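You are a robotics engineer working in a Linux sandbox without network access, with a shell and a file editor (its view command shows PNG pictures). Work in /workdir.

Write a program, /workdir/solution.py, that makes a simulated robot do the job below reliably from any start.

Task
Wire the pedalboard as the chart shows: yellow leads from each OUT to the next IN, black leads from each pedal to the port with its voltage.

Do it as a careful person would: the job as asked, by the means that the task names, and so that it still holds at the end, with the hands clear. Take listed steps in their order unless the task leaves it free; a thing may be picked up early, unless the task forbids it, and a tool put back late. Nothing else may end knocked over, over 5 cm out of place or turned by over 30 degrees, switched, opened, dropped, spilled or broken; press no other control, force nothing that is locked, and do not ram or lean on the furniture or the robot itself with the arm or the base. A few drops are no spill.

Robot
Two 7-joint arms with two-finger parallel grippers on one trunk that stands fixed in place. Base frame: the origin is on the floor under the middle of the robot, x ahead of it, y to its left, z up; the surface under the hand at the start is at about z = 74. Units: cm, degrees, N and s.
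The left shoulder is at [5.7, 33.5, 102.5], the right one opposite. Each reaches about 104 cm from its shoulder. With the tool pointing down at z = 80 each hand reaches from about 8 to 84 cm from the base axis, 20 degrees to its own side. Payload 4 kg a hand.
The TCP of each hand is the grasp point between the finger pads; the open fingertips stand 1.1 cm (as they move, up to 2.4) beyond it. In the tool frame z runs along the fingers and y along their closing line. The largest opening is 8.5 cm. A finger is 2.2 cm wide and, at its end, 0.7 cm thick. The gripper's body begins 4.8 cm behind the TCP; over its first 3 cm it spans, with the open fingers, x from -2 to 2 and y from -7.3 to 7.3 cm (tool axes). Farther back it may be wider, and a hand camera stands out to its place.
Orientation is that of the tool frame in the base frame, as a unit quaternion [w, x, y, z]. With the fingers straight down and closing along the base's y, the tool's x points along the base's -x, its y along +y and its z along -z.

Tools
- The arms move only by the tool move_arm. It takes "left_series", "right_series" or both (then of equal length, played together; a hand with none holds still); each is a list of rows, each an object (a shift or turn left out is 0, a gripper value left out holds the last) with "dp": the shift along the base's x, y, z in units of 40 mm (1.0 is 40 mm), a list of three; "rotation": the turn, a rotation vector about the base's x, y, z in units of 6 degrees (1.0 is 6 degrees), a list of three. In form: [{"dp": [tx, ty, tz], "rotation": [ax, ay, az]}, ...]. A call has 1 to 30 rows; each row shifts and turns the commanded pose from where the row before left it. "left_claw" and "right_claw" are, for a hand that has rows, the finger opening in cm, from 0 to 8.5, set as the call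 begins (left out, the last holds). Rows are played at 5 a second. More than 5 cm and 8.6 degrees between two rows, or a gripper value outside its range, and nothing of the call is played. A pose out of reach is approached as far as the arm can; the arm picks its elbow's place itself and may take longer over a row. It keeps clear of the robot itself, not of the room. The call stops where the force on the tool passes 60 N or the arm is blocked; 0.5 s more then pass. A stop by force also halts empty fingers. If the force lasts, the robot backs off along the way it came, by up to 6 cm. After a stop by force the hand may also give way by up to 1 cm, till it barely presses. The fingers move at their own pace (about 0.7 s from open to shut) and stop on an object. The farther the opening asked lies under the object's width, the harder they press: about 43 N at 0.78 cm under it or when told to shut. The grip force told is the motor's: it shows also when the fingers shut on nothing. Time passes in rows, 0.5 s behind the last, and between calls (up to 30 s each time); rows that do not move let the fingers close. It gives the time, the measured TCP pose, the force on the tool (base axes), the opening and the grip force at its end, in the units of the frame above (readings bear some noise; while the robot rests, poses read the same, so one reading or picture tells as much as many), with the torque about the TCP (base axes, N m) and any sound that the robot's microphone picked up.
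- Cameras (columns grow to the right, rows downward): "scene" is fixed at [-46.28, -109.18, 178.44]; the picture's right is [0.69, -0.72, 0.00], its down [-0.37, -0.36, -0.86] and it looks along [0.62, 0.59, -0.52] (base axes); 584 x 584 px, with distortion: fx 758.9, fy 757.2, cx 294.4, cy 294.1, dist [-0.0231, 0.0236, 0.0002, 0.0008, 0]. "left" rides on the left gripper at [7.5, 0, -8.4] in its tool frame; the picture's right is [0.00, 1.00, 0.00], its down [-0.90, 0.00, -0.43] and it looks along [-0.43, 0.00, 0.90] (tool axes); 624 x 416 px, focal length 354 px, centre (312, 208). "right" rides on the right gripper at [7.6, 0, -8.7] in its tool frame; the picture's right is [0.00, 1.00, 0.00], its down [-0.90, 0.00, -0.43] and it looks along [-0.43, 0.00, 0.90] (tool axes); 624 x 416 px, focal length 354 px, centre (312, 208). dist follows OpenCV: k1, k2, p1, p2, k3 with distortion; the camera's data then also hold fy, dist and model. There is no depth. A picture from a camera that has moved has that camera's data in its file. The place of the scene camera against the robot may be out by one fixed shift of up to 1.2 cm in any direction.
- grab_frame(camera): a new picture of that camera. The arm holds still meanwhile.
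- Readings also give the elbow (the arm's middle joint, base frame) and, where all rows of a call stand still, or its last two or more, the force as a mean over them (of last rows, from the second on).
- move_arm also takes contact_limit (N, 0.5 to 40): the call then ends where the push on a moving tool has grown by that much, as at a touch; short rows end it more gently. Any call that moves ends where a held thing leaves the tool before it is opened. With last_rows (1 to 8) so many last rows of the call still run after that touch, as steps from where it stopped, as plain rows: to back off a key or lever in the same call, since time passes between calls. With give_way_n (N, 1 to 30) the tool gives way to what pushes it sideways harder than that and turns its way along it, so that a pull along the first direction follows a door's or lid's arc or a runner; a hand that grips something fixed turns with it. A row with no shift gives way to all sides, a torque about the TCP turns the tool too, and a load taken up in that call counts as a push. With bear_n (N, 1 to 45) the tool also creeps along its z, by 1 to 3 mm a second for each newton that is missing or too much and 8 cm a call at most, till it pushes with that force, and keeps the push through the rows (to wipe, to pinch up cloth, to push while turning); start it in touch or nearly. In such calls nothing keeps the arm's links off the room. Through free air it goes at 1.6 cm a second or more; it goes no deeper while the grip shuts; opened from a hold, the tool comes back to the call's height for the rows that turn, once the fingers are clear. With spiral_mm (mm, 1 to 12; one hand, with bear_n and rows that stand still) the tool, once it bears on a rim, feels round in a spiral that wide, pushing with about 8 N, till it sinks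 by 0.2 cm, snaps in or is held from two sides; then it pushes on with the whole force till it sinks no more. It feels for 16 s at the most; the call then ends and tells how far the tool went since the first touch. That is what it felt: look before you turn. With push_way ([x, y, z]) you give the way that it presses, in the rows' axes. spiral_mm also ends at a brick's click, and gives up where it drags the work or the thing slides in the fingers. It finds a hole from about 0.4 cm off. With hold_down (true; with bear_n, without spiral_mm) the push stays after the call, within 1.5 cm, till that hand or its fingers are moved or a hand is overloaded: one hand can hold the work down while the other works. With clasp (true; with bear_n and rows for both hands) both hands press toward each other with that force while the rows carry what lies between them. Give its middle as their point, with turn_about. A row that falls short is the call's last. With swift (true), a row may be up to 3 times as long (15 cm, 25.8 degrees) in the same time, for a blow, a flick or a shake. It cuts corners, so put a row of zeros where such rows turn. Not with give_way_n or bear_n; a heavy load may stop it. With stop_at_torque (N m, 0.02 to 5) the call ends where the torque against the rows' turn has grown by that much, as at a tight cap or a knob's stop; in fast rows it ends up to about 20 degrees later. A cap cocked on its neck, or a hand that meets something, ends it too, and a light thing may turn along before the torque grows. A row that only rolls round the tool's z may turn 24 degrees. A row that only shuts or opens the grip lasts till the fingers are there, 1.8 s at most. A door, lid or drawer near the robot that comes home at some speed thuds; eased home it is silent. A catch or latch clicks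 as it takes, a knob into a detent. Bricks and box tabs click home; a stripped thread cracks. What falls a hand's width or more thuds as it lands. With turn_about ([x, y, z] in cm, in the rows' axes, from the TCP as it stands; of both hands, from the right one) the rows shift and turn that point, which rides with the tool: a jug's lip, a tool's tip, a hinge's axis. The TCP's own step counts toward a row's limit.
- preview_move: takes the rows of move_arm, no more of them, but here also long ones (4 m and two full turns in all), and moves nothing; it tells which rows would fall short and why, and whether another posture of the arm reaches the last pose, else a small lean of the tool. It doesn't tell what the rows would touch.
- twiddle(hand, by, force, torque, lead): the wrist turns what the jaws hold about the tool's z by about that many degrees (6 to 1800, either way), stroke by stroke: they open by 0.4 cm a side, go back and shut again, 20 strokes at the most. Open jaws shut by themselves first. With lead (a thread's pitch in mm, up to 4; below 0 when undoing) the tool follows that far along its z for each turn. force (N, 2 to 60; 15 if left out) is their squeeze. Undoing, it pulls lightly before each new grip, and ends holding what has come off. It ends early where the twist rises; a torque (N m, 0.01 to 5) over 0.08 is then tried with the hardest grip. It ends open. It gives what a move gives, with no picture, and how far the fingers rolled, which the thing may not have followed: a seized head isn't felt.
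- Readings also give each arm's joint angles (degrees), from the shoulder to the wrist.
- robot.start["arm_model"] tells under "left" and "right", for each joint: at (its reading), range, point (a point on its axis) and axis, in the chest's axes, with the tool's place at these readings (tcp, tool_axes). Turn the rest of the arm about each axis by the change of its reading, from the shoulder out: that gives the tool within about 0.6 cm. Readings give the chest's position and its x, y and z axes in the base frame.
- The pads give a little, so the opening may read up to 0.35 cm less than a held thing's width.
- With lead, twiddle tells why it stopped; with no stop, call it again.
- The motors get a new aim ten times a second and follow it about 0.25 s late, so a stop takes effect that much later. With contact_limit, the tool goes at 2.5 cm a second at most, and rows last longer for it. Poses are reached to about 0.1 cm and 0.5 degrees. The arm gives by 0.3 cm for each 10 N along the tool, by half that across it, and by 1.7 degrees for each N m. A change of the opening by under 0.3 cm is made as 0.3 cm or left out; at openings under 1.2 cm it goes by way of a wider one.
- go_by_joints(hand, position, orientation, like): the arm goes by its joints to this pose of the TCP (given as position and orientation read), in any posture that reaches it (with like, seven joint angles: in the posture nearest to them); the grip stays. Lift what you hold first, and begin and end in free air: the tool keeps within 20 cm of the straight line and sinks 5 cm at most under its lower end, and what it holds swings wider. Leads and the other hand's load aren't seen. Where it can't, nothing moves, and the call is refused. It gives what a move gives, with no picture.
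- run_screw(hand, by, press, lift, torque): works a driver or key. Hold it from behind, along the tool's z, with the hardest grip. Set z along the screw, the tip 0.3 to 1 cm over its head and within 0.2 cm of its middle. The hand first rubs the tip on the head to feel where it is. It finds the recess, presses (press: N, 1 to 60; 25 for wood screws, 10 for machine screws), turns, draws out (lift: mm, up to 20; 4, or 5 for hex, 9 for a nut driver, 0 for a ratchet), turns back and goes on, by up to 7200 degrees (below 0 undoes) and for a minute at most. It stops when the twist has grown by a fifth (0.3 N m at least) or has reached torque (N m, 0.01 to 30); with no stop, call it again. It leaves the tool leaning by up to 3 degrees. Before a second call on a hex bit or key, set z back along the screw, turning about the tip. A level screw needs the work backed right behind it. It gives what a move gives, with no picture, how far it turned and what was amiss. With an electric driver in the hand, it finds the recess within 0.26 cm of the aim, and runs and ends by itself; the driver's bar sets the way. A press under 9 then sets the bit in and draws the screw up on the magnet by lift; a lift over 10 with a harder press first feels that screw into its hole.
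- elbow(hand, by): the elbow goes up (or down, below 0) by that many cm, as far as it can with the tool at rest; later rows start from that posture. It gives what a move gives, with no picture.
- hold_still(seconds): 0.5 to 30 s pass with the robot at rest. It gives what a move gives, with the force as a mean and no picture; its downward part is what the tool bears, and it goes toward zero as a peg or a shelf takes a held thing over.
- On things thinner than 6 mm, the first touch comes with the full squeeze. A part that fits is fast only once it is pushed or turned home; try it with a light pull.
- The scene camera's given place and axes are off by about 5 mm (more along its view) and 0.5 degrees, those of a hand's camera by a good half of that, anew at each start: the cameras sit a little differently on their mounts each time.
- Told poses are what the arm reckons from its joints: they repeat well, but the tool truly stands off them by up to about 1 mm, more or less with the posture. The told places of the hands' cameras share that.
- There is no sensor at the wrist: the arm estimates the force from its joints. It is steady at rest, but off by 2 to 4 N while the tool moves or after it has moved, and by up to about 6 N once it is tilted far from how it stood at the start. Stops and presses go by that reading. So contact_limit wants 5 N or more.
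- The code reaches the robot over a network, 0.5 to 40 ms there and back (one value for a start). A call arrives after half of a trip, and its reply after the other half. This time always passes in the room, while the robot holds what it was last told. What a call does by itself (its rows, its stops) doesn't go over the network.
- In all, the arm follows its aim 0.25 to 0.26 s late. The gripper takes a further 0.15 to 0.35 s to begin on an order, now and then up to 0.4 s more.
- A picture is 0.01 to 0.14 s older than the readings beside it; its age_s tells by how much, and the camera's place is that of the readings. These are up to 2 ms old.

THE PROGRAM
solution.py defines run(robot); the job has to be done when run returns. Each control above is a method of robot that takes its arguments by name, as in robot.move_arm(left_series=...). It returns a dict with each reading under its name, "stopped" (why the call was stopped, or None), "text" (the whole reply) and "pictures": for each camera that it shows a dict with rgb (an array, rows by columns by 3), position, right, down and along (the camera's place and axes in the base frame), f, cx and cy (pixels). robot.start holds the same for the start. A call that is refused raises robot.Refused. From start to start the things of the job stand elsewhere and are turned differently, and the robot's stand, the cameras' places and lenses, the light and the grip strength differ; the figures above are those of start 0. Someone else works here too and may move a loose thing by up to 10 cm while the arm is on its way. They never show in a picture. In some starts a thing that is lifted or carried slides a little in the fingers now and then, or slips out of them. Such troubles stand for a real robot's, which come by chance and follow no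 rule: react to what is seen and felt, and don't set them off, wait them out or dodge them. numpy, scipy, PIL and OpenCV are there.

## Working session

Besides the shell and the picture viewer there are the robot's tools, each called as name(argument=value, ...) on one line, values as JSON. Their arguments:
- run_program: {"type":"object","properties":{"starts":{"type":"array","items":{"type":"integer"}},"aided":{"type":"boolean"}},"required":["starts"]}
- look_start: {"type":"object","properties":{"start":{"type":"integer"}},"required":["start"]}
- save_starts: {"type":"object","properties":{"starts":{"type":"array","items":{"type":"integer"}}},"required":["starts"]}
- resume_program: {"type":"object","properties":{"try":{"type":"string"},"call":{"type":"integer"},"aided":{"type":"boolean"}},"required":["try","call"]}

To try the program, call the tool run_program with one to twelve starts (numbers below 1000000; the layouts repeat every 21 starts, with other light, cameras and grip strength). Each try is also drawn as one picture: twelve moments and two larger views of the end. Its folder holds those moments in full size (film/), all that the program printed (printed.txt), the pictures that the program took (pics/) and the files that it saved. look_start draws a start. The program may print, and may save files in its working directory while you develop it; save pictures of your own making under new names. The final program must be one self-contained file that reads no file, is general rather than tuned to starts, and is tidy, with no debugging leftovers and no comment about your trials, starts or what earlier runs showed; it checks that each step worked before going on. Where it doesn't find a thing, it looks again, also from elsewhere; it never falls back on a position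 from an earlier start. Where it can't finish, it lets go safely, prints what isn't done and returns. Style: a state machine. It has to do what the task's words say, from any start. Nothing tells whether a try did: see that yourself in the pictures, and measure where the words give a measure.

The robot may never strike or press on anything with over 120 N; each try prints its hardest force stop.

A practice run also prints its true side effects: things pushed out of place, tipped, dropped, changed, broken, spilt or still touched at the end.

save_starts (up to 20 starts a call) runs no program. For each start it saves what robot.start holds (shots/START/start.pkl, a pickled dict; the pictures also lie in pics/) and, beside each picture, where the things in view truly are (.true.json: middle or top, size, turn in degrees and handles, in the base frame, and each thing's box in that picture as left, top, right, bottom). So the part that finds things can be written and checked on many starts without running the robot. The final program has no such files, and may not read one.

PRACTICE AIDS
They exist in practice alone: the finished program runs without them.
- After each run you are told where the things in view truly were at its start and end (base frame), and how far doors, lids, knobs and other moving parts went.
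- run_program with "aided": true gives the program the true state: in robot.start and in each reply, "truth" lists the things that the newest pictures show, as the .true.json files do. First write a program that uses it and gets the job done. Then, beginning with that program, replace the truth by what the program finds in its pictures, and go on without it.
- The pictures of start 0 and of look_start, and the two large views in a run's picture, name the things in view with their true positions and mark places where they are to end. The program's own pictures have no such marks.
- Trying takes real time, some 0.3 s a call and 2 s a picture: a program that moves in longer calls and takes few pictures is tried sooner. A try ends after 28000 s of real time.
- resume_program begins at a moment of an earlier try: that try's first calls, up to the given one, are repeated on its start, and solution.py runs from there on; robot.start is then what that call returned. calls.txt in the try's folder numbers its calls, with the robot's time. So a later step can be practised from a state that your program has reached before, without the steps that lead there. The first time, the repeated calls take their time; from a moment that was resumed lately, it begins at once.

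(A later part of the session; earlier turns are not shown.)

```bash
cd /workdir; cat src/a_head.py src/b_geom.py src/c_arms.py
```

```text
"""Wire a pedalboard: patch leads along the chart's signal chain, power leads to the matching ports.

The program is a state machine (see Job). It finds the board, calibrates the hand cameras on its
sockets and reads their labels and the chart. Then it surveys the leads and moves one plug at a time,
checking each step, until every link is made. Lengths are in cm, angles in degrees, forces in N.
Places are given in the board's frame: u into the sockets, v to the left along them, h over the table.
"""
import itertools
import math
from dataclasses import dataclass, replace
from enum import Enum, auto
from functools import cached_property

import cv2
import numpy as np
from scipy.optimize import least_squares
from scipy.spatial import cKDTree
from scipy.spatial.transform import Rotation

HANDS = ("left", "right")
SIDE = {"left": 1.0, "right": -1.0}
INWARD, LEFTWARD, UP = np.eye(3)
ROUGH_TABLE_Z = 74.0


# ---------------------------------------------------------------- geometry

def heading(yaw, pitch=0.0):
    """Unit vector(s) that point along yaw and rise by pitch."""
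    yaw, pitch = np.broadcast_arrays(np.radians(yaw), np.radians(pitch))
    return np.stack([np.cos(yaw) * np.cos(pitch), np.sin(yaw) * np.cos(pitch), np.sin(pitch)], -1)


def bearing(vector):
    return np.degrees(np.arctan2(vector[..., 1], vector[..., 0]))


def wrap(angle, around=0.0):
    return around + (angle - around + 180.0) % 360.0 - 180.0


def unit(vector):
    return vector / np.maximum(np.linalg.norm(vector, axis=-1, keepdims=True), 1e-9)


def gap(a, b):
    """Level distance between points."""
    return np.linalg.norm((np.asarray(a) - np.asarray(b))[..., :2], axis=-1)


def lifted(points, height):
    """The points at another height."""
    return points + (height - points[..., 2:]) * UP


def grid(corner, down, across, rows, columns):
    """Points in rows and columns on a plane."""
    return corner + np.arange(rows)[:, None, None] * down + np.arange(columns)[None, :, None] * across


def peak_offset(before, peak, after):
    """Where a parabola through three samples peaks, from the middle one."""
    return 0.5 * (before - after) / min(before - 2 * peak + after, -1e-9)


FINGERS_DOWN = np.diag([-1.0, 1.0, -1.0])


@dataclass(frozen=True)
class Pose:
    """A TCP pose: fingers down and leaning toward yaw by tilt, camera behind; roll leans the wrist right."""
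    place: np.ndarray
    yaw: float = 0.0
    tilt: float = 0.0
    roll: float = 0.0

    @classmethod
    def of(cls, place, axes):
        yaw, roll, pitch = Rotation.from_matrix(axes @ FINGERS_DOWN).as_euler("ZXY", degrees=True)
        return cls(np.array(place, float), yaw, -pitch, roll)

    @cached_property
    def axes(self):
        return Rotation.from_euler("ZXY", [self.yaw, self.roll, -self.tilt], degrees=True).as_matrix() @ FINGERS_DOWN

    @property
    def angles(self):
        return np.array([self.yaw, self.tilt, self.roll])

    def shifted(self, by):
        return replace(self, place=self.place + by)

    def at_height(self, height):
        return replace(self, place=lifted(self.place, height))

    def toward(self, other, share):
        return Pose(self.place + share * (other.place - self.place),
                    *(self.angles + share * (other.angles - self.angles)))


@dataclass
class Frame:
    """Where the board's frame stands in the base frame, as one arm reckons it."""
    origin: np.ndarray
    yaw: float

    @property
    def axes(self):
        return np.array([heading(self.yaw), heading(self.yaw + 90.0), UP])

    def base(self, points):
        return self.origin + np.asarray(points, float) @ self.axes

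    def local(self, points):
        return (np.asarray(points, float) - self.origin) @ self.axes.T


# ---------------------------------------------------------------- pictures

class Picture:
    """A picture of a hand camera, with the camera's place in the board's frame."""

    def __init__(self, hand, data, opening, frame, mount):
        self.hand, self.opening = hand, opening
        self.rgb = np.asarray(data["rgb"], np.float32)
        self.told_eye = np.array(data["position"], float)
        self.told_axes = np.array([data["right"], data["down"], data["along"]], float)
        self.focal = float(data["f"])
        self.centre = np.array([data["cx"], data["cy"]]) - 0.5
        self.locate(frame, mount)

    def locate(self, frame, mount):
        """Place the camera; mount is its correction (shift, turn) in its own axes."""
        self.eye = frame.local(self.told_eye + mount[:3] @ self.told_axes)
        self.axes = Rotation.from_rotvec(mount[3:], degrees=True).as_matrix() @ self.told_axes @ frame.axes.T

    def project(self, points):
        seen = (points - self.eye) @ self.axes.T
        return seen[..., :2] / np.maximum(seen[..., 2:], 1e-3) * self.focal + self.centre

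    def ground(self, pixels, height):
        """Where the rays of pixels reach a height."""
        rays = (pixels - self.centre) / self.focal @ self.axes[:2] + self.axes[2]
        return self.eye + rays * (height - self.eye[2]) / np.minimum(rays[..., 2:], -1e-3)

    def sample(self, image, points):
        """The image's values at a grid (rows by columns) of points."""
        pixels = np.clip(self.project(points), -9, 9999).astype(np.float32)
        return cv2.remap(image, pixels, None, cv2.INTER_LINEAR, borderMode=cv2.BORDER_REPLICATE)

    def shows(self, points):
        """Whether points lie inside the picture and clear of the hand's own fingers."""
        pixels = self.project(points)
        column, row = pixels[..., 0], pixels[..., 1]
        inside = (column > 2) & (row > 2) & (column < self.rgb.shape[1] - 3) & (row < self.rgb.shape[0] - 3)
        aside = np.abs(column - self.centre[0])
        fingertip = 14.5 * self.opening
        return inside & ((row < 238 + 0.35 * np.maximum(aside - fingertip - 60, 0)) | (aside < 0.8 * fingertip - 8))


def colour_masks(rgb):
    """Where a picture has the colour of each box on the board."""
    total = rgb.sum(-1) + 1.0
    red, green, blue = np.moveaxis(rgb, -1, 0) / total
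    lit = total > 90
    return {"red": lit & (red > 0.57) & (green < 0.25),
            "blue": lit & (blue > 0.42) & (red < 0.23),
            "green": lit & (green > 0.44) & (red < 0.33),
            "brown": lit & (red > 0.46) & (green > 0.25) & (green < 0.34) & (total < 380)}



# ---------------------------------------------------------------- the arms

FAST, TURN_PACE = 4.5, 7.5          # cm and degrees for one row
WRIST_BACK = 30.95                  # from the TCP to the wrist's centre
WRIST_REACH = (25.5, 71.5)          # from the shoulder
CAMERA_PLACE, CAMERA_PITCH = np.array([7.5, 0.0, -8.4]), 25.5
WORK_POSTURE = [-56, 39, -92, 91, -140, -94, -36]       # elbow out, wrist free to turn both ways


def other(hand):
    return HANDS[hand == "left"]


class Chain:
    """A model of one arm's joints; like the robot, it follows a path with the least joint motion."""

    def __init__(self, model, chest):
        self.zero, self.limits = np.array(model["at"]), np.array(model["range"])
        self.points, self.axes = np.array(model["point"]) + chest, unit(np.array(model["axis"]))
        self.tcp, self.tool_axes = np.array(model["tcp"]) + chest, np.array(model["tool_axes"]).T

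    def tool(self, joints):
        """The TCP's place and axes in the base frame, and how each joint shifts and turns it."""
        turn, shift, points, axes = np.eye(3), np.zeros(3), [], []
        bends = Rotation.from_rotvec(self.axes * (joints - self.zero)[:, None], degrees=True).as_matrix()
        for point, axis, bend in zip(self.points, self.axes, bends):
            points.append(turn @ point + shift)
            axes.append(turn @ axis)
            shift, turn = shift + turn @ (point - bend @ point), turn @ bend
        place = turn @ self.tcp + shift
        return place, turn @ self.tool_axes, np.hstack([np.cross(axes, place - points), WRIST_BACK * np.array(axes)]).T

    def solve(self, joints, place, axes):
        """The posture nearest to the given one that has the tool at a pose close by."""
        for _ in range(3):
            now, now_axes, effect = self.tool(joints)
            error = np.append(place - now, WRIST_BACK * Rotation.from_matrix(axes @ now_axes.T).as_rotvec())
            joints = joints + np.degrees(effect.T @ np.linalg.solve(effect @ effect.T + 4 * np.eye(6), error))
        return joints

    def swings(self, joints):
        """The posture, and others with the elbow swung either way while the tool stays."""
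        place, axes, _ = self.tool(joints)
        yield joints
        for sign in (1.0, -1.0):
            swung, way = joints, sign * np.linalg.svd(self.tool(joints)[2])[2][-1]
            for _ in range(6):
                free = np.linalg.svd(self.tool(swung)[2])[2][-1]
                way = free * np.sign(free @ way)
                swung = self.solve(swung + 22.0 * way, place, axes)
                yield swung

    def leeway(self, joints, poses):
        """How many degrees the arm keeps from its limits, its dead points and a low elbow along poses."""
        least = np.inf
        for place, axes in poses:
            joints = self.solve(joints, place, axes)
            to_limits = np.delete(np.minimum(joints - self.limits[:, 0], self.limits[:, 1] - joints), 3)
            least = min(least, to_limits.min(), abs(joints[1]), abs(joints[5]) + 4.0, 112.0 - abs(joints[1]))
        return least


class Arms:
    """The robot's controls, in the board's frame."""

    def __init__(self, robot):
        self.robot = robot
        self.reading = dict(robot.start)
        self.frames = {hand: Frame(ROUGH_TABLE_Z * UP, 0.0) for hand in HANDS}
        self.mounts = {hand: np.zeros(6) for hand in HANDS}
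        self.chains = {hand: Chain(robot.start["arm_model"][hand], robot.start["chest position"]) for hand in HANDS}
        self.sounds = []

    def call(self, control, **arguments):
        """Use one of the robot's controls and keep its readings; False if it was refused or stopped."""
        try:
            reply = getattr(self.robot, control)(**arguments)
        except self.robot.Refused:
            return False
        self.reading.update(reply)
        self.sounds += [line for line in reply["text"].splitlines() if line.startswith("heard")]
        return not reply.get("stopped")

    def heard(self, sound):
        """Whether that sound came since it was last asked for."""
        before = len(self.sounds)
        self.sounds = [line for line in self.sounds if sound not in line]
        return len(self.sounds) < before

    def pose(self, hand):
        w, x, y, z = self.reading[hand + "_orientation"]
        frame = self.frames[hand]
        return Pose.of(frame.local(self.reading[hand + "_position"]),
                       frame.axes @ Rotation.from_quat([x, y, z, w]).as_matrix())

    def opening(self, hand):
        return self.reading[hand + "_opening"]

    def shoulder(self, hand):
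        return self.frames[hand].local(self.chains[hand].points[1])

    def rest(self, hand):
        """A pose out of the other arm's way."""
        frame = self.frames[hand]
        return Pose(frame.local([42.0, SIDE[hand] * 44.0, 110.0]), -frame.yaw, 5.0)

    def picture(self, hand):
        self.call("grab_frame", camera=hand)
        return Picture(hand, self.reading["pictures"][hand], self.opening(hand), self.frames[hand], self.mounts[hand])

    def slack(self, hand, places, ways):
        """How far the wrist stays inside its reach with the TCP at places and the fingers along ways."""
        distance = np.linalg.norm(places - WRIST_BACK * ways - self.shoulder(hand), axis=-1)
        return np.minimum(distance - WRIST_REACH[0], WRIST_REACH[1] - distance)

    def within_reach(self, hand, pose):
        return self.slack(hand, pose.place, pose.axes[:, 2]) > 1.0 and abs(pose.yaw) < 170.0

    def steps(self, hand, path, pace, turn_pace):
        """The hand's pose, then poses in even steps through those of a path."""
        poses = [self.pose(hand)]
        for goal in path:
            now = poses[-1]
            count = math.ceil(max(np.linalg.norm(goal.place - now.place) / pace,
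                                  np.linalg.norm(goal.angles - now.angles) / turn_pace, 1e-3))
            poses += [now.toward(goal, (step + 1) / count) for step in range(count)]
        return poses

    def rows(self, hand, path, pace, turn_pace=TURN_PACE):
        """Rows that take the hand from where it is along a path."""
        axes, poses = self.frames[hand].axes, self.steps(hand, path, pace, turn_pace)
        return [{"dp": ((b.place - a.place) @ axes / 4).tolist(),
                 "rotation": (Rotation.from_matrix(b.axes @ a.axes.T).as_rotvec(degrees=True) @ axes / 6).tolist()}
                for a, b in zip(poses, poses[1:])]

    @staticmethod
    def series(rows):
        """Each hand's rows as the arguments of as many calls as they need."""
        count = max(map(len, rows.values()))
        return [{hand + "_series": (own + [{}] * count)[first:min(first + 30, count)] for hand, own in rows.items()}
                for first in range(0, count, 30)]

    def play(self, rows, **options):
        """Play each hand's rows together; False if a call was stopped."""
        return all(self.call("move_arm", **series, **options) for series in self.series(rows))

    def move(self, paths, pace=FAST, **options):
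        """Move the hands along their paths; True if each got to its end."""
        return (self.play({hand: self.rows(hand, path, pace) for hand, path in paths.items()}, **options)
                and all(np.linalg.norm(self.pose(hand).place - path[-1].place) < 1.0 for hand, path in paths.items()))

    def nudge(self, hand, shift, steps=1, **options):
        """Shift the hand's aim, whatever holds the hand off it."""
        return self.play({hand: [{"dp": (shift @ self.frames[hand].axes / 4 / steps).tolist()}] * steps}, **options)

    def press(self, hand, force, path=(), **options):
        """Push toward the sockets with a force, while the hand goes slowly along a path."""
        return self.play({hand: self.rows(hand, path, 1.0, 2.6) or [{}] * 3},
                         bear_n=force, push_way=self.frames[hand].axes[0].tolist(), **options)

    def grip(self, hand, opening):
        self.play({hand: [{}]}, **{hand + "_claw": float(opening)})

    def take_work_posture(self, hand):
        """Go by the joints to a high pose from which the wrist can turn both ways."""
        return any(self.call("go_by_joints", hand=hand, position=[x, SIDE[hand] * y, z], orientation=[0, 0, 1, 0],
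                             like=WORK_POSTURE) for x, y, z in ((44.0, 36.0, 106.0), (42.0, 30.0, 110.0), (38.0, 42.0, 112.0)))

    def take_posture_for(self, hand, path):
        """Swing the elbow of a raised arm, if need be, so that it can follow a path; False if no posture can."""
        frame, chain, joints = self.frames[hand], self.chains[hand], np.array(self.reading[hand + "_joint angles"])
        poses = [(frame.base(pose.place), frame.axes.T @ pose.axes) for pose in self.steps(hand, path, 7.0, 20.0)]
        present = chain.leeway(joints, poses)
        if present > 12.0:
            return True
        leeway, best = max(((chain.leeway(swung, poses), swung) for swung in chain.swings(joints)), key=lambda pair: pair[0])
        if leeway < max(present + 4.0, 3.0):
            return present > 3.0
        return self.call("go_by_joints", hand=hand, position=self.reading[hand + "_position"],
                         orientation=self.reading[hand + "_orientation"], like=best.tolist())

    def prepare(self, paths):
        """Get the raised arms ready for their paths; False if they can't follow them."""
        if not all(self.take_posture_for(hand, path) for hand, path in paths.items()):
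            return False
        rows = {hand: self.rows(hand, path, pace=40.0, turn_pace=45.0) for hand, path in paths.items()}
        return self.call("preview_move", **self.series(rows)[0]) and "fall short" not in self.reading["text"]


def viewpoint(target, yaw, tilt, distance, below=0.0):
    """The pose that has a target at a distance from the camera, so many degrees nearer than the picture's middle."""
    pose = Pose(np.zeros(3), yaw, tilt)
    ray = heading(yaw, tilt + CAMERA_PITCH - below - 90.0)
    return pose.shifted(target - distance * ray - pose.axes @ CAMERA_PLACE)
```

```bash
cd /workdir; cat src/d_board.py
```

```text
# ---------------------------------------------------------------- the board and the chart

PEDALS, SUPPLY, AMP = ("red", "blue", "green"), "grey", "brown"
FRONT_COLOURS = {"red": (1.0, 0.31, 0.22), "blue": (0.45, 0.65, 1.0), "green": (0.53, 1.0, 0.51),
                 "grey": (1.0, 0.93, 0.84), "brown": (1.0, 0.61, 0.35)}
BOARD_H, SOCKET_H = 2.2, 4.1


def box_feet(picture):
    """Points where a coloured box stands on the black board."""
    value = picture.rgb.max(-1)
    coloured = np.any(list(colour_masks(picture.rgb).values()), axis=0)
    solid = cv2.erode(coloured.astype(np.uint8), np.ones((2, 5), np.uint8)) > 0
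    feet = solid[7:] & coloured[5:-2] & ~coloured[4:-3] & (value[1:-6] < 0.5 * value[7:])
    rows, columns = np.nonzero(feet)
    points = picture.ground(np.stack([columns, rows + 4.5], -1), BOARD_H)
    return points[picture.shows(points) & (gap(points, picture.eye) < 90)]


def rough_board(pictures):
    """The board's frame (in the pictures' frame) from the line of the boxes' fronts, or None."""
    points = np.vstack([box_feet(picture) for picture in pictures])
    if len(points) < 60:
        return None
    lines = []
    for yaw in np.arange(-85.0, 85.0):
        counts, edges = np.histogram(points @ heading(yaw), np.arange(-50.0, 200.0, 0.5))
        counts = np.convolve(counts, [1, 2, 2, 2, 1], "same")
        lines.append((counts.max(), yaw, edges[counts.argmax()] + 0.25))
    _, yaw, distance = max(lines)
    points = points[np.abs(points @ heading(yaw) - distance) < 1.5]
    along = points @ heading(yaw + 90.0)
    first, last = np.percentile(along, [2, 98])
    if len(points) < 60 or last - first < 35:
        return None
    slope, distance = np.polyfit(along, points @ heading(yaw), 1)
    middle = (first + last) / 2
    return Frame((distance + slope * middle) * heading(yaw) + middle * heading(yaw + 90.0),
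                 yaw - math.degrees(math.atan(slope)))


# The printed labels, one character for 0.125 cm.
VOLTAGES = ("9V", "12V", "18V")
LABEL_NAMES = ("IN", "OUT") + VOLTAGES
LABEL_PRINT = """\
                      |                      |                      |                      |                      |
      .. .+   +.      |  .++.  ..   ......++ |      +++ .+.  .+.    |   .+.   ++. ..   ..  |   .+.  .+++ ++   ++  |
      ++ +#+  #.      | +#++#+ .#   #++++#++.|     +#+#+.#+  +#     |  .##.  #++#..#.  ++  |  +##. .#++#..#.  ++  |
      ++ ++#. #.      | #+  .#..#   ++  +#   |     ++ .#.++  ++     |  ..#.  .  ++ #. .#.  |  ..#. .#. +. +. .#.  |
      ++ ++++ #.      |.#.   ++.#   #+  +#   |     ++.+#..#..#.     |    #.    .#. ++ .#   |    #.  ++++  ++ ++   |
      ++ ++.#.#.      |.#.   ++.#   #+  .#   |     .##+#. +.++      |    #.   +#.  .#.++   |    #+  ++++. .#.+.   |
      ++ ++ ++#.      | ++  .#..#. .#.  .#   |      . +#  ++++      |    #.  .#.    +++.   |    ++ .#. ++  +++.   |
      ++ #+ .##.      | .#++#+  +#+#+.  +#   |     +#+#+  .##.      |  ..#+..#+...  +#+    |  .+#++.#++#+  +#+    |
      ++ +.  .+.      |  .++.    .+..   ..   |      +++    +.       |  +++++.+++++  .+.    |  +++++ .++.   .+.    |
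                      |                      |                      |                      |                      |"""
FACE_CELL = 0.0625
LABELS = [cv2.resize(np.array([[" .+#".index(mark) for mark in line.split("|")[index]]
                               for line in LABEL_PRINT.splitlines()], np.float32),
                     None, fx=2, fy=2, interpolation=cv2.INTER_CUBIC) for index in range(len(LABEL_NAMES))]
LABEL_RISE = 1.45               # from a socket up to the middle of its label


@dataclass
class Sighting:
    """A socket in one picture."""
    picture: Picture
    pixel: np.ndarray
    v: float
    box: str
    label_match: np.ndarray

    @property
    def key(self):
        """What tells this socket from the others; a pedal has one power socket, whatever its voltage."""
        label = LABEL_NAMES[self.label_match.argmax()]
        return self.box, "power" if label in VOLTAGES and self.box != SUPPLY else label


@dataclass(frozen=True)
class Socket:
    box: str
    label: str
    v: float

    def __str__(self):
        return f"{self.box} {self.label}"

    @property
    def mouth(self):
        return np.array([0.0, self.v, SOCKET_H])


def sight_sockets(picture):
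    """Dark discs under a label on the boxes' fronts."""
    corner = np.array([0.0, picture.eye[1] + 32.0, SOCKET_H + 4.0])
    points = grid(corner, -FACE_CELL * UP, -FACE_CELL * LEFTWARD, 104, 1024)
    face, shown = picture.sample(picture.rgb, points), picture.shows(points)
    value = face.max(-1)
    radius = np.hypot(*np.mgrid[-10:11, -10:11]) * FACE_CELL
    disc = cv2.matchTemplate(value, np.clip((radius - 0.33) / 0.1 + 0.5, 0, 1).astype(np.float32), cv2.TM_CCOEFF_NORMED)
    disc = np.pad(disc, 10)
    print_match = [np.pad(cv2.matchTemplate(face.min(-1), label, cv2.TM_CCOEFF_NORMED), ((10, 9), (22, 21)))
                   for label in LABELS]
    sightings = []
    for row, column in np.argwhere((disc > 0.6) & (disc == cv2.dilate(disc, np.ones((15, 15), np.uint8)))):
        label_row = row - round(LABEL_RISE / FACE_CELL)
        if label_row < 10 or not shown[label_row - 8:row + 8, max(column - 20, 0):column + 21].all():
            continue
        match = np.array([scores[label_row - 4:label_row + 5, column - 4:column + 5].max() for scores in print_match])
        colour = np.median(face[row - 6:row + 2, np.r_[column - 10:column - 8, column + 9:column + 11]], axis=(0, 1))
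        if match.max() > 0.6 and value[row, column] < 0.7 * colour.max():
            place = (points[row, column] - FACE_CELL * peak_offset(*disc[row - 1:row + 2, column]) * UP
                     - FACE_CELL * peak_offset(*disc[row, column - 1:column + 2]) * LEFTWARD)
            box = min(FRONT_COLOURS, key=lambda name: np.linalg.norm(colour / colour.max() - FRONT_COLOURS[name]))
            sightings.append(Sighting(picture, picture.project(place), place[1], box, match))
    return sightings


MOUNT_SPREAD = np.array([0.4, 0.4, 0.8, 0.4, 0.4, 0.4])
PIXEL_SPREAD = 0.3
JACK_SPAN = 6.2                 # between a pedal's IN and OUT


def calibrate(arms, pictures):
    """Fit each arm's board frame, its camera's mount and the sockets' places to the pictures.

    Returns {key: (v, summed label match)} for the sockets that fit.
    """
    for picture in pictures:
        picture.locate(arms.frames[picture.hand], arms.mounts[picture.hand])
    views = [view for view in map(sight_sockets, pictures) if view]
    sightings = [sighting for view in views for sighting in view]
    keys = sorted({sighting.key for sighting in sightings})
    if len(keys) < 4:
        return {}
    which = [[keys.index(sighting.key) for sighting in view] for view in views]
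    pixels = np.array([sighting.pixel for sighting in sightings])
    jack_pairs = [(keys.index((pedal, "IN")), keys.index((pedal, "OUT"))) for pedal in PEDALS
                  if (pedal, "IN") in keys and (pedal, "OUT") in keys]

    def unpack(values):
        per_hand = dict(zip(HANDS, values[:20].reshape(2, 10)))
        frames = {hand: Frame(arms.frames[hand].base(own[:3]), arms.frames[hand].yaw + own[3])
                  for hand, own in per_hand.items()}
        return frames, {hand: own[4:] for hand, own in per_hand.items()}, values[20:]

    def misfit(values):
        frames, mounts, places = unpack(values)
        mouths, seen = np.outer(places, LEFTWARD) + SOCKET_H * UP, []
        for view, indices in zip(views, which):
            picture = view[0].picture
            picture.locate(frames[picture.hand], mounts[picture.hand])
            seen.append(picture.project(mouths[indices]))
        left, right = (frames[hand] for hand in HANDS)
        spans = np.array([abs(places[a] - places[b]) for a, b in jack_pairs])
        return np.concatenate([(np.vstack(seen) - pixels).ravel() / PIXEL_SPREAD,
                               *(mounts[hand] / MOUNT_SPREAD for hand in HANDS), (spans - JACK_SPAN) / 0.003,
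                               (left.origin - right.origin) / 0.3, [(left.yaw - right.yaw) / 0.2, values[1]]])

    guess = np.concatenate([*(np.append(np.zeros(4), arms.mounts[hand]) for hand in HANDS),
                            [np.median([s.v for s in sightings if s.key == key]) for key in keys]])
    fit = least_squares(misfit, guess, loss="soft_l1", f_scale=2.0)
    arms.frames, arms.mounts, places = unpack(fit.x)
    errors = np.linalg.norm(fit.fun[:pixels.size].reshape(-1, 2), axis=1) * PIXEL_SPREAD
    sockets = {}
    for key, v in zip(keys, places):
        matches = [s.label_match for s, error in zip(sightings, errors) if s.key == key and error < 2.0]
        if matches:
            sockets[key] = v, np.mean(matches, axis=0)
    return sockets


def chart_row(picture):
    """The colours of the chart's row of boxes from left to right, or None."""
    blobs = []
    for colour, mask in colour_masks(picture.rgb).items():
        closed = cv2.morphologyEx(mask.astype(np.uint8), cv2.MORPH_CLOSE, np.ones((5, 5), np.uint8))
        boxes = cv2.connectedComponentsWithStats(closed)[2][1:]
        middles = boxes[:, :2] + boxes[:, 2:4] / 2
        blobs.append([(colour, box[2] * box[3], middle) for box, middle in zip(boxes, middles)
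                      if 250 < box[4] < 4000 and picture.ground(middle, 6.0)[0] > 20.0])
    for row in itertools.product(*blobs):
        colours, areas, middles = zip(*sorted(row, key=lambda blob: -blob[2][0]))
        steps = np.diff(middles, axis=0)
        if max(areas) < 3 * min(areas) and np.abs(np.diff(steps, axis=0)).max() < 0.4 * np.abs(steps[:, 0]).min():
            return list(colours)
    return None


def name_sockets(found):
    """The sockets by box and label, each pedal with a voltage of its own; None if any is missing."""
    wanted = ([(pedal, label) for pedal in PEDALS for label in ("IN", "OUT", "power")]
              + [(SUPPLY, voltage) for voltage in VOLTAGES] + [(AMP, "IN")])
    if any(key not in found for key in wanted):
        return None
    voltages = max(itertools.permutations(VOLTAGES), key=lambda order: sum(
        found[pedal, "power"][1][LABEL_NAMES.index(voltage)] for pedal, voltage in zip(PEDALS, order)))
    return {(box, label): Socket(box, voltages[PEDALS.index(box)] if label == "power" else label, found[box, label][0])
            for box, label in wanted}


class Board:
    """The boxes' shapes around the sockets that were found, and the table's edges."""

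    def __init__(self, sockets):
        self.sockets = sockets
        middles = {box: np.mean([socket.v for socket in sockets.values() if socket.box == box]) for box in FRONT_COLOURS}
        self.middle = middles[SUPPLY]
        amp = middles[AMP]
        boxes = [((0, middles[pedal] - 4.6, BOARD_H), (11, middles[pedal] + 4.6, 6.5)) for pedal in PEDALS]
        boxes += [((5, middles[pedal] - 4.0, 6.5), (11, middles[pedal] + 4.0, 8.6)) for pedal in PEDALS]
        boxes += [((0, self.middle - 6.5, BOARD_H), (11, self.middle + 6.5, 6.5)),
                  ((0, amp - 11.6, BOARD_H), (11, amp + 3.0, 14.6)), ((-1.7, amp - 10.3, 3.5), (0, amp - 4.9, 5.7))]
        right, left = min(low[1] for low, _ in boxes) - 1.4, max(high[1] for _, high in boxes) + 1.4
        boxes += [((-0.4, right, 0.4), (13, left, BOARD_H)), ((3.5, right - 2.6, 0), (9, left + 2.6, 0.8))]
        self.boxes = np.array(boxes, float)
        self.skin = np.vstack([box_skin(low, high) for low, high in self.boxes])
        self.front = self.right = self.left = None
        self.edges_known = False

    def clearance(self, points):
        """How far points are from the nearest box."""
        points = np.asarray(points)[..., None, :]
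        outside = np.maximum(np.maximum(self.boxes[:, 0] - points, points - self.boxes[:, 1]), 0.0)
        return np.linalg.norm(outside, axis=-1).min(-1)

    def margin(self, points):
        """How far points are inside the table's edges."""
        u, v = points[..., 0], points[..., 1]
        return np.minimum(u - self.front, np.minimum(v - self.right, self.left - v))

    def find_edges(self, pictures):
        """Measure how far the table goes on; False if the pictures show too little of it."""
        self.front = -10.0 - table_reach(pictures, (-10.0, self.middle - 45.0), -INWARD, 90.0 * LEFTWARD)
        self.left, self.right = (
            self.middle + side * (30.0 + table_reach(pictures, (-2.0, self.middle + side * 30.0), side * LEFTWARD,
                                                     (self.front + 3.0) * INWARD)) for side in (1.0, -1.0))
        self.edges_known = self.front < -14.0 and self.left - self.right > 90.0
        return self.edges_known


def box_skin(low, high):
    """Points about 1 cm apart on a box's front, top and sides."""
    points = np.stack(np.meshgrid(*(np.linspace(a, b, int(b - a) + 2) for a, b in zip(low, high))), -1).reshape(-1, 3)
    return points[(points[:, :2] == low[:2]).any(1) | (points[:, 1:] == high[1:]).any(1)]


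def table_reach(pictures, corner, outward, across):
    """How far outward from a line on the table its colour ends, or the view of it."""
    points = grid(np.append(corner, 0.0), 0.2 * outward, across / 100, 250, 100)
    steps, shown = np.zeros((2, 247, 100), bool)
    for picture in pictures:
        colour, inside = np.log(picture.sample(picture.rgb, points) + 5.0), picture.shows(points)
        inside = inside[3:] & inside[:-3]
        steps |= inside & (np.abs(colour[3:] - colour[:-3]).max(-1) > 0.15)
        shown |= inside
    ends = (steps.sum(1) > 0.8 * shown.sum(1)) | (shown.mean(1) < 0.3)
    return 0.2 * (np.argmax(np.append(ends, True)) + 2)
```

```bash
cd /workdir; cat src/e_leads.py
```

```text
# ---------------------------------------------------------------- the leads

BODY, RELIEF = 3.1, 1.0             # lengths of a plug's body and of the sleeve behind it


@dataclass(frozen=True)
class Kind:
    """A kind of lead."""
    name: str
    tip: float                      # length of the metal tip
    radius: float
    sleeve_radius: float
    cable_radius: float
    cable_length: float


PATCH = Kind("yellow", 3.0, 0.7, 0.48, 0.27, 28.5)
POWER = Kind("black", 0.9, 0.55, 0.38, 0.175, 32.8)
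KINDS = (PATCH, POWER)


@dataclass(frozen=True, eq=False)
class Piece:
    """A short straight piece of a lead's cable; match tells how well it was seen."""
    kind: Kind
    middle: np.ndarray
    yaw: float
    pitch: float = 0.0
    match: float = 1.0
    socket: Socket = None           # the one that it is in

    EXTENT = (-1.6, 1.6)            # how far along it pictures are compared

    @property
    def radius(self):
        return self.kind.cable_radius

    @property
    def cylinders(self):
        """Radius, back and front of each coloured part."""
        return [(self.radius, -9.0, 9.0)]

    @cached_property
    def axis(self):
        return heading(self.yaw, self.pitch)

    def at(self, ahead):
        return self.middle + np.multiply.outer(ahead, self.axis)

    def surroundings(self, step):
        """Distances along and across it at which pictures are compared."""
        width = self.radius + 0.6
        return [values.ravel() for values in np.meshgrid(np.arange(*self.EXTENT, step),
                                                         np.linspace(-width, width, round(2 * width / step) + 1))]

    def render(self, eye, rays, blur):
        """How much of each ray from an eye it covers."""
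        offset, slope = eye - self.middle, rays @ self.axis
        sine = np.sqrt(np.maximum(1 - slope ** 2, 1e-4))
        aside = np.abs(rays @ np.cross(self.axis, offset)) / sine
        along = (offset @ self.axis - (rays @ offset) * slope) / sine ** 2
        depth = -np.inf
        for radius, back, front in self.cylinders:
            bulge = np.sqrt(np.maximum(radius ** 2 - aside ** 2, 1e-4)) * np.abs(slope)
            depth = np.maximum(depth, np.minimum(radius - aside, np.minimum(front - along, along - back) * sine + bulge))
        return 0.5 + 0.5 * np.tanh(depth / blur)


@dataclass(frozen=True, eq=False)
class Plug(Piece):
    """A plug, by the middle of its body."""

    EXTENT = (-3.3, 2.7)

    @classmethod
    def seated(cls, kind, socket, short=0.0, yaw=0.0):
        """A plug in a socket, so far short of home; one that is barely in droops."""
        pitch = np.interp(short, [1.2, 1.6, 1.9], [0.0, 1.5, 5.0])
        return cls(kind, socket.mouth - (BODY / 2 + short) * heading(yaw, pitch), yaw, pitch, socket=socket)

    @property
    def radius(self):
        return self.kind.radius

    @property
    def cylinders(self):
        return [(self.radius, -BODY / 2, BODY / 2), (self.kind.sleeve_radius - 0.04, -BODY / 2 - RELIEF / 2, 0.0),
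                (self.kind.sleeve_radius - 0.11, -BODY / 2 - RELIEF, 0.0), (self.kind.cable_radius, -9.0, 0.0)]

    @property
    def tip(self):
        return self.at(BODY / 2 + self.kind.tip)

    @property
    def rear(self):
        return self.at(-BODY / 2 - RELIEF)


@dataclass(eq=False)
class Lead:
    """A cable's course, in steps of 1 cm from its first plug to its second; an unseen plug has no match."""
    kind: Kind
    plugs: list
    course: np.ndarray

    @property
    def sockets(self):
        return {plug.socket for plug in self.plugs} - {None}

    @cached_property
    def beads(self):
        """Balls that make up the lead: rows of u, v, h and radius."""
        kind, cable = self.kind, np.vstack([self.course, (self.course[1:] + self.course[:-1]) / 2])
        parts = [(cable, kind.cable_radius)]
        for plug in self.plugs:
            parts += [(plug.at(np.linspace(-1.3, 1.3, 6)), kind.radius), (plug.at(np.array([-2.0])), kind.sleeve_radius),
                      (np.linspace(plug.at(1.8), plug.tip, 5), 0.3)]
        return np.vstack([np.insert(points, 3, radius, axis=1) for points, radius in parts])

    def far_plug(self, plug):
        return self.plugs[plug is self.plugs[0]]

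    def outer_plug(self, side):
        """The plug that lies farther left (side above 0) or right."""
        return max(self.plugs, key=lambda plug: side * plug.middle[1])

    def pieces(self, plug):
        """What a hand might take to move a plug: pairs of a piece and how far it is behind that plug."""
        course = self.course if plug is self.plugs[0] else self.course[::-1]
        pieces = [(Piece(self.kind, course[step], bearing(course[step - 1] - course[step + 1])), step + BODY / 2 + RELIEF)
                  for step in range(2, len(course) - 2, 2)]
        far = self.far_plug(plug)
        return pieces + [(end, gap(end.middle, plug.middle)) for end in (plug, far) if end.match and not end.socket]


# ---------------------------------------------------------------- seeing the leads

BLIND_COST = 0.8                    # for a cm of cable that a picture can't show


def likeness(model, seen, weight, across):
    """How well what is seen (last axis) correlates with a model; something along one flank is partly forgiven."""
    best = 0.0
    for flank, price in ((0.0, 0.0), (1.0, 0.07), (-1.0, 0.07)):
        share = weight * ((across * flank <= 0) | (model > 0.5))
        share = share / (share.sum(-1, keepdims=True) + 1e-6)
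        a, b = (values - (share * values).sum(-1, keepdims=True) for values in (model, seen))
        spread = np.sqrt((share * a * a).sum(-1) * ((share * b * b).sum(-1) + 0.002) + 1e-9)
        best = np.maximum(best, (share * a * b).sum(-1) / spread - price)
    return best * ((weight * model).sum(-1) > 0.65 * model.sum())


class TopView:
    """A picture laid flat on the table, with maps of how much each spot looks like each kind of lead."""
    HEIGHT = 0.4

    def __init__(self, picture, board, middle, half_size, cell=0.1):
        self.picture, self.cell = picture, cell
        self.corner = np.array([middle[0] - half_size[0], middle[1] - half_size[1], self.HEIGHT])
        self.points = grid(self.corner, cell * INWARD, cell * LEFTWARD, *(int(2 * half / cell) for half in half_size))
        rgb = picture.sample(picture.rgb, self.points) + 1.0
        hidden = np.zeros(rgb.shape[:2], np.uint8)
        for low, high in board.boxes:
            corners = self.flatten(np.array(list(itertools.product(*zip(low, high)))))
            cv2.fillConvexPoly(hidden, cv2.convexHull(self.cells(corners).round().astype(np.int32)), 1)
        valid = picture.shows(self.points) & (board.margin(self.points) > 0.3) & (hidden == 0)
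        bare = np.where(valid[..., None], rgb, np.median(rgb[valid], axis=0) if valid.any() else 1.0)
        bare = cv2.resize(bare, None, fx=cell / 0.4, fy=cell / 0.4, interpolation=cv2.INTER_AREA)
        bare = cv2.medianBlur(np.clip(bare, 1, 255).astype(np.uint8), 15).astype(np.float32)
        red, _, blue = np.moveaxis(rgb / cv2.resize(cv2.blur(bare, (5, 5)), rgb.shape[1::-1]), -1, 0)
        self.valid = valid.astype(np.float32)
        self.maps = {PATCH: np.clip((red - blue) / np.maximum(red, 0.55) / 0.7, 0, 1) * self.valid,
                     POWER: np.clip((0.9 - np.maximum(red, blue)) / 0.6, 0, 1) * self.valid}

    def flatten(self, points, height=HEIGHT):
        """Where the camera's rays through points reach a height."""
        eye = self.picture.eye
        return eye + (points - eye) * (eye[2] - np.asarray(height))[..., None] / np.maximum(eye[2] - points[..., 2:], 1.0)

    def cells(self, points):
        return ((points[..., :2] - self.corner[:2]) / self.cell)[..., ::-1]

    def read(self, image, points, outside=0.0):
        """A map's values at flat points, given in rows and columns."""
        return cv2.remap(image, self.cells(points).astype(np.float32), None, cv2.INTER_LINEAR,
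                         borderMode=cv2.BORDER_CONSTANT, borderValue=outside)

    def search(self, guess, alongs, asides, turns):
        """The best match of a piece among its shifts and turns, taken to lie on the table."""
        along, across = guess.surroundings(0.2)
        model = replace(guess, middle=np.zeros(3), yaw=0.0, pitch=0.0).render(
            100 * UP, unit(np.stack([along, across, np.full_like(along, -100)], -1)), 0.15)
        ahead, aside, yaws = (values.ravel() for values in np.meshgrid(alongs, asides, guess.yaw + np.asarray(turns)))
        forward, sideways = heading(yaws), heading(yaws + 90.0)
        middles = self.flatten(guess.middle) + ahead[:, None] * forward + aside[:, None] * sideways
        points = middles[:, None] + along[:, None] * forward[:, None] + across[:, None] * sideways[:, None]
        match = likeness(model, self.read(self.maps[guess.kind], points), self.read(self.valid, points), across)
        best = np.argmax(match - 0.01 * (ahead ** 2 + aside ** 2))
        return replace(guess, middle=self.flatten(middles[best], guess.radius), yaw=yaws[best], pitch=0.0, match=match[best])

    def plugs(self, kind):
        """What looks like loose plugs of a kind, best first."""
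        thick = cv2.GaussianBlur(self.maps[kind], (0, 0), 0.4 / self.cell)
        peaks = (thick > 0.5) & (thick == cv2.dilate(thick, np.ones((int(1.2 / self.cell) | 1,) * 2, np.uint8)))
        found, kept = [], []
        for spot in self.points[peaks][np.argsort(-thick[peaks])[:40]]:
            if not any(gap(spot, self.flatten(plug.middle)) < 1.6 and plug.match > 0.92 for plug in found):
                plug = self.search(Plug(kind, spot, 0.0), np.arange(-1.2, 1.3, 0.4), (-0.3, 0.0, 0.3), range(-180, 180, 10))
                if plug.match > 0.6:
                    found.append(fit_piece(plug, [self], lying=True))
        for plug in sorted(found, key=lambda plug: -plug.match):
            if plug.match > 0.7 and not any(overlap(plug, better) for better in kept):
                kept.append(plug)
        return kept

    def trace(self, plug):
        """Smooth ways along the cable from a plug: for each cm the places, bearings, costs and parents."""
        kind = plug.kind
        sight = np.maximum(self.maps[kind] / (0.7 if kind is PATCH else 0.55), 0.6 * self.maps[KINDS[kind is PATCH]])
        miss = np.where(self.valid, 3.0 * (1 - np.minimum(sight, 1)) ** 2, BLIND_COST).astype(np.float32)
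        turns, asides = np.arange(-30.0, 31.0, 6.0), np.linspace(-0.6, 0.6, 7)
        places = self.flatten(plug.rear) + asides[:, None] * heading(plug.yaw + 90.0)
        steps = [(places, np.full(7, plug.yaw + 180.0), (asides / 0.4) ** 2, None)]
        for _ in range(int(kind.cable_length) + 8):
            places, bearings, costs, _ = steps[-1]
            bearings = bearings[:, None] + turns
            ahead = heading(bearings)
            costs = costs[:, None] + (turns / 22.0) ** 2 + sum(
                self.read(miss, places[:, None] + share * ahead, BLIND_COST) for share in (0.5, 1.0)) / 2
            places, bearings, costs = (places[:, None] + ahead).reshape(-1, 3), bearings.ravel(), costs.ravel()
            order = np.argsort(costs)
            cells = np.floor(np.column_stack([places[order, :2] / 0.25, bearings[order] / 12.0])) @ [1e6, 1e3, 1.0]
            best = order[np.sort(np.unique(cells, return_index=True)[1])[:400]]
            steps.append((places[best], bearings[best], costs[best], best // len(turns)))
        return steps

    def course(self, steps, step, index, plugs):
        """The traced way that ends at a step's state, raised where it runs up to seated plugs."""
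        points = []
        for places, _, _, parents in steps[step::-1]:
            points.append(places[index])
            index = index if parents is None else parents[index]
        rise = np.zeros(step + 1)
        for plug, away in zip(plugs, (np.arange(step + 1.0), np.arange(step, -1.0, -1))):
            rise = np.maximum(rise, bool(plug.socket) * np.cos(np.minimum(away, 16.0) * np.pi / 32) ** 2)
        radius = plugs[0].kind.cable_radius
        return self.flatten(np.array(points[::-1]), radius + rise * (SOCKET_H - radius))


def overlap(a, b):
    """Whether two plugs are the same thing seen twice."""
    return gap(a.at(np.array([-1.0, 0.0, 1.0]))[:, None], b.at(np.array([-1.0, 0.0, 1.0]))).min() < 0.8


def fit_piece(guess, views, lying=False):
    """The piece's pose that best explains the views; a lying piece is taken to be flat on the table."""
    if lying:
        guess = replace(guess, middle=views[0].flatten(guess.middle, guess.radius), pitch=0.0)
    along, across = guess.surroundings(1.2 * views[0].cell)
    around = guess.at(along) + across[:, None] * heading(guess.yaw + 90.0)
    patches = [(view, unit(around - view.picture.eye), view.read(view.maps[guess.kind], view.flatten(around)[None])[0],
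                view.read(view.valid, view.flatten(around)[None])[0]) for view in views]

    def pose(values):
        rise, pitch = (0.0, 0.0) if lying else values[4:]
        return replace(guess, middle=guess.middle + [values[1], values[2], rise], yaw=guess.yaw + 10 * values[3],
                       pitch=guess.pitch + 10 * pitch)

    def misfit(values):
        piece = pose(values)
        return np.concatenate([*(((1 + values[0]) * piece.render(view.picture.eye, rays, 1.4 * view.cell) - seen) * weight
                                 for view, rays, seen, weight in patches), 0.1 * values])

    fitted = pose(least_squares(misfit, np.zeros(4 if lying else 6), loss="cauchy", f_scale=0.3, max_nfev=12).x)
    return replace(fitted, match=min(likeness(fitted.render(view.picture.eye, rays, 1.4 * view.cell), seen, weight, across)
                                     for view, rays, seen, weight in patches))


def plug_in(view, kind, socket):
    """How well a view shows a plug's rear end before a socket, and how far short of home that plug is."""
    points = grid(socket.mouth + 1.3 * LEFTWARD, -0.1 * INWARD, -0.1 * LEFTWARD, 80, 27)
    seen, shown = (view.read(image, view.flatten(points)) for image in (view.maps[kind], view.valid))
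    points, seen = points[shown > 0.99], seen[shown > 0.99]
    rays, fits = unit(points - view.picture.eye), [(0.0, 0.0)]
    for short, yaw in itertools.product(np.arange(-0.3, kind.tip, 0.1), np.arange(-6.0, 6.1, 1.5)):
        plug = Plug.seated(kind, socket, short, yaw)
        near = np.abs(points[:, 0] - plug.at(-BODY / 2)[0]) < 1.5
        if near.sum() > 400:
            fits.append((likeness(plug.render(view.picture.eye, rays[near], 0.08), seen[near], np.ones(near.sum()),
                                  points[near, 1] - socket.v), short))
    return max(fits)


def triangulate(views, pieces):
    """A piece that was found flat in each of two views, at the height where both agree."""
    heights = np.arange(pieces[0].radius, 7.0, 0.1)
    first, second = (view.flatten(piece.middle, heights) for view, piece in zip(views, pieces))
    best = np.abs((first - second) @ heading(pieces[1].yaw + 90.0)).argmin()
    return replace(pieces[1], middle=second[best])


def join(view, steps, start, end):
    """The cheapest traced way from one plug to another: its cost, step and state."""
    seated = bool(start.socket) + bool(end.socket)
    length, spread = start.kind.cable_length + 1.5 * seated, 1.2 + seated
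    goal, best = view.flatten(end.rear), (np.inf, 0, 0)
    for step in range(int(length - 3 * spread), len(steps)):
        places, bearings, costs, _ = steps[step]
        offset = goal - places
        ahead = np.clip(offset @ end.axis, -0.5, 0.5)
        total = (costs + (gap(offset, ahead[:, None] * end.axis) / (0.5 if end.socket else 0.35)) ** 2
                 + (wrap(bearings - end.yaw) / 25.0) ** 2 + ((step + ahead - length) / spread) ** 2)
        best = min(best, (total.min(), step, total.argmin()))
    return best


def find_leads(views, kind, seated, partners):
    """The leads of a kind; seated lists its plugs that are in sockets, partners the sockets meant to share a lead."""
    sightings = [(plug.match - 0.004 * gap(plug.middle, view.picture.eye), plug)
                 for view in views for plug in view.plugs(kind)]
    plugs = list(seated)
    for _, plug in sorted(sightings, key=lambda sighting: -sighting[0]):
        if len(plugs) < 9 and not any(overlap(plug, known) for known in plugs):
            plugs.append(plug)
    traces = {(plug, view): view.trace(plug) for plug in plugs for view in views if view.picture.shows(plug.rear)}

    def worth(plug):
        return 30.0 if plug.socket else 20.0 + 80.0 * (plug.match - 0.9)

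    options = []
    for a, b in itertools.combinations(plugs, 2):
        ways = [(*join(view, steps, start, end), view, start, end)
                for (plug, view), steps in traces.items() for start, end in ((a, b), (b, a)) if plug is start]
        if ways:
            cost, step, index, view, start, end = min(ways, key=lambda way: way[0])
            cost -= worth(a) + worth(b) + 12.0 * ({a.socket, b.socket} in partners)
            options.append((cost, Lead(kind, [start, end], view.course(traces[start, view], step, index, [start, end]))))
    for (plug, view), steps in traces.items():
        step = int(kind.cable_length)
        course = view.course(steps, step, 0, [plug])
        yaw = bearing(course[-1] - course[-3])
        unseen = Plug(kind, course[-1] + (RELIEF + BODY / 2) * heading(yaw), yaw, match=0.0)
        options.append((steps[step][2][0] + 6.0 - worth(plug), Lead(kind, [plug, unseen], course)))
    options = sorted((option for option in options if option[0] < 0), key=lambda option: option[0])[:30]
    best_cost, best = 0.0, []
    for chosen in itertools.chain.from_iterable(itertools.combinations(options, count) for count in (1, 2, 3)):
        used = [plug for _, lead in chosen for plug in lead.plugs]
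        cost = sum(cost for cost, _ in chosen)
        if cost < best_cost and len(set(used)) == len(used):
            best_cost, best = cost, [lead for _, lead in chosen]
    return best
```

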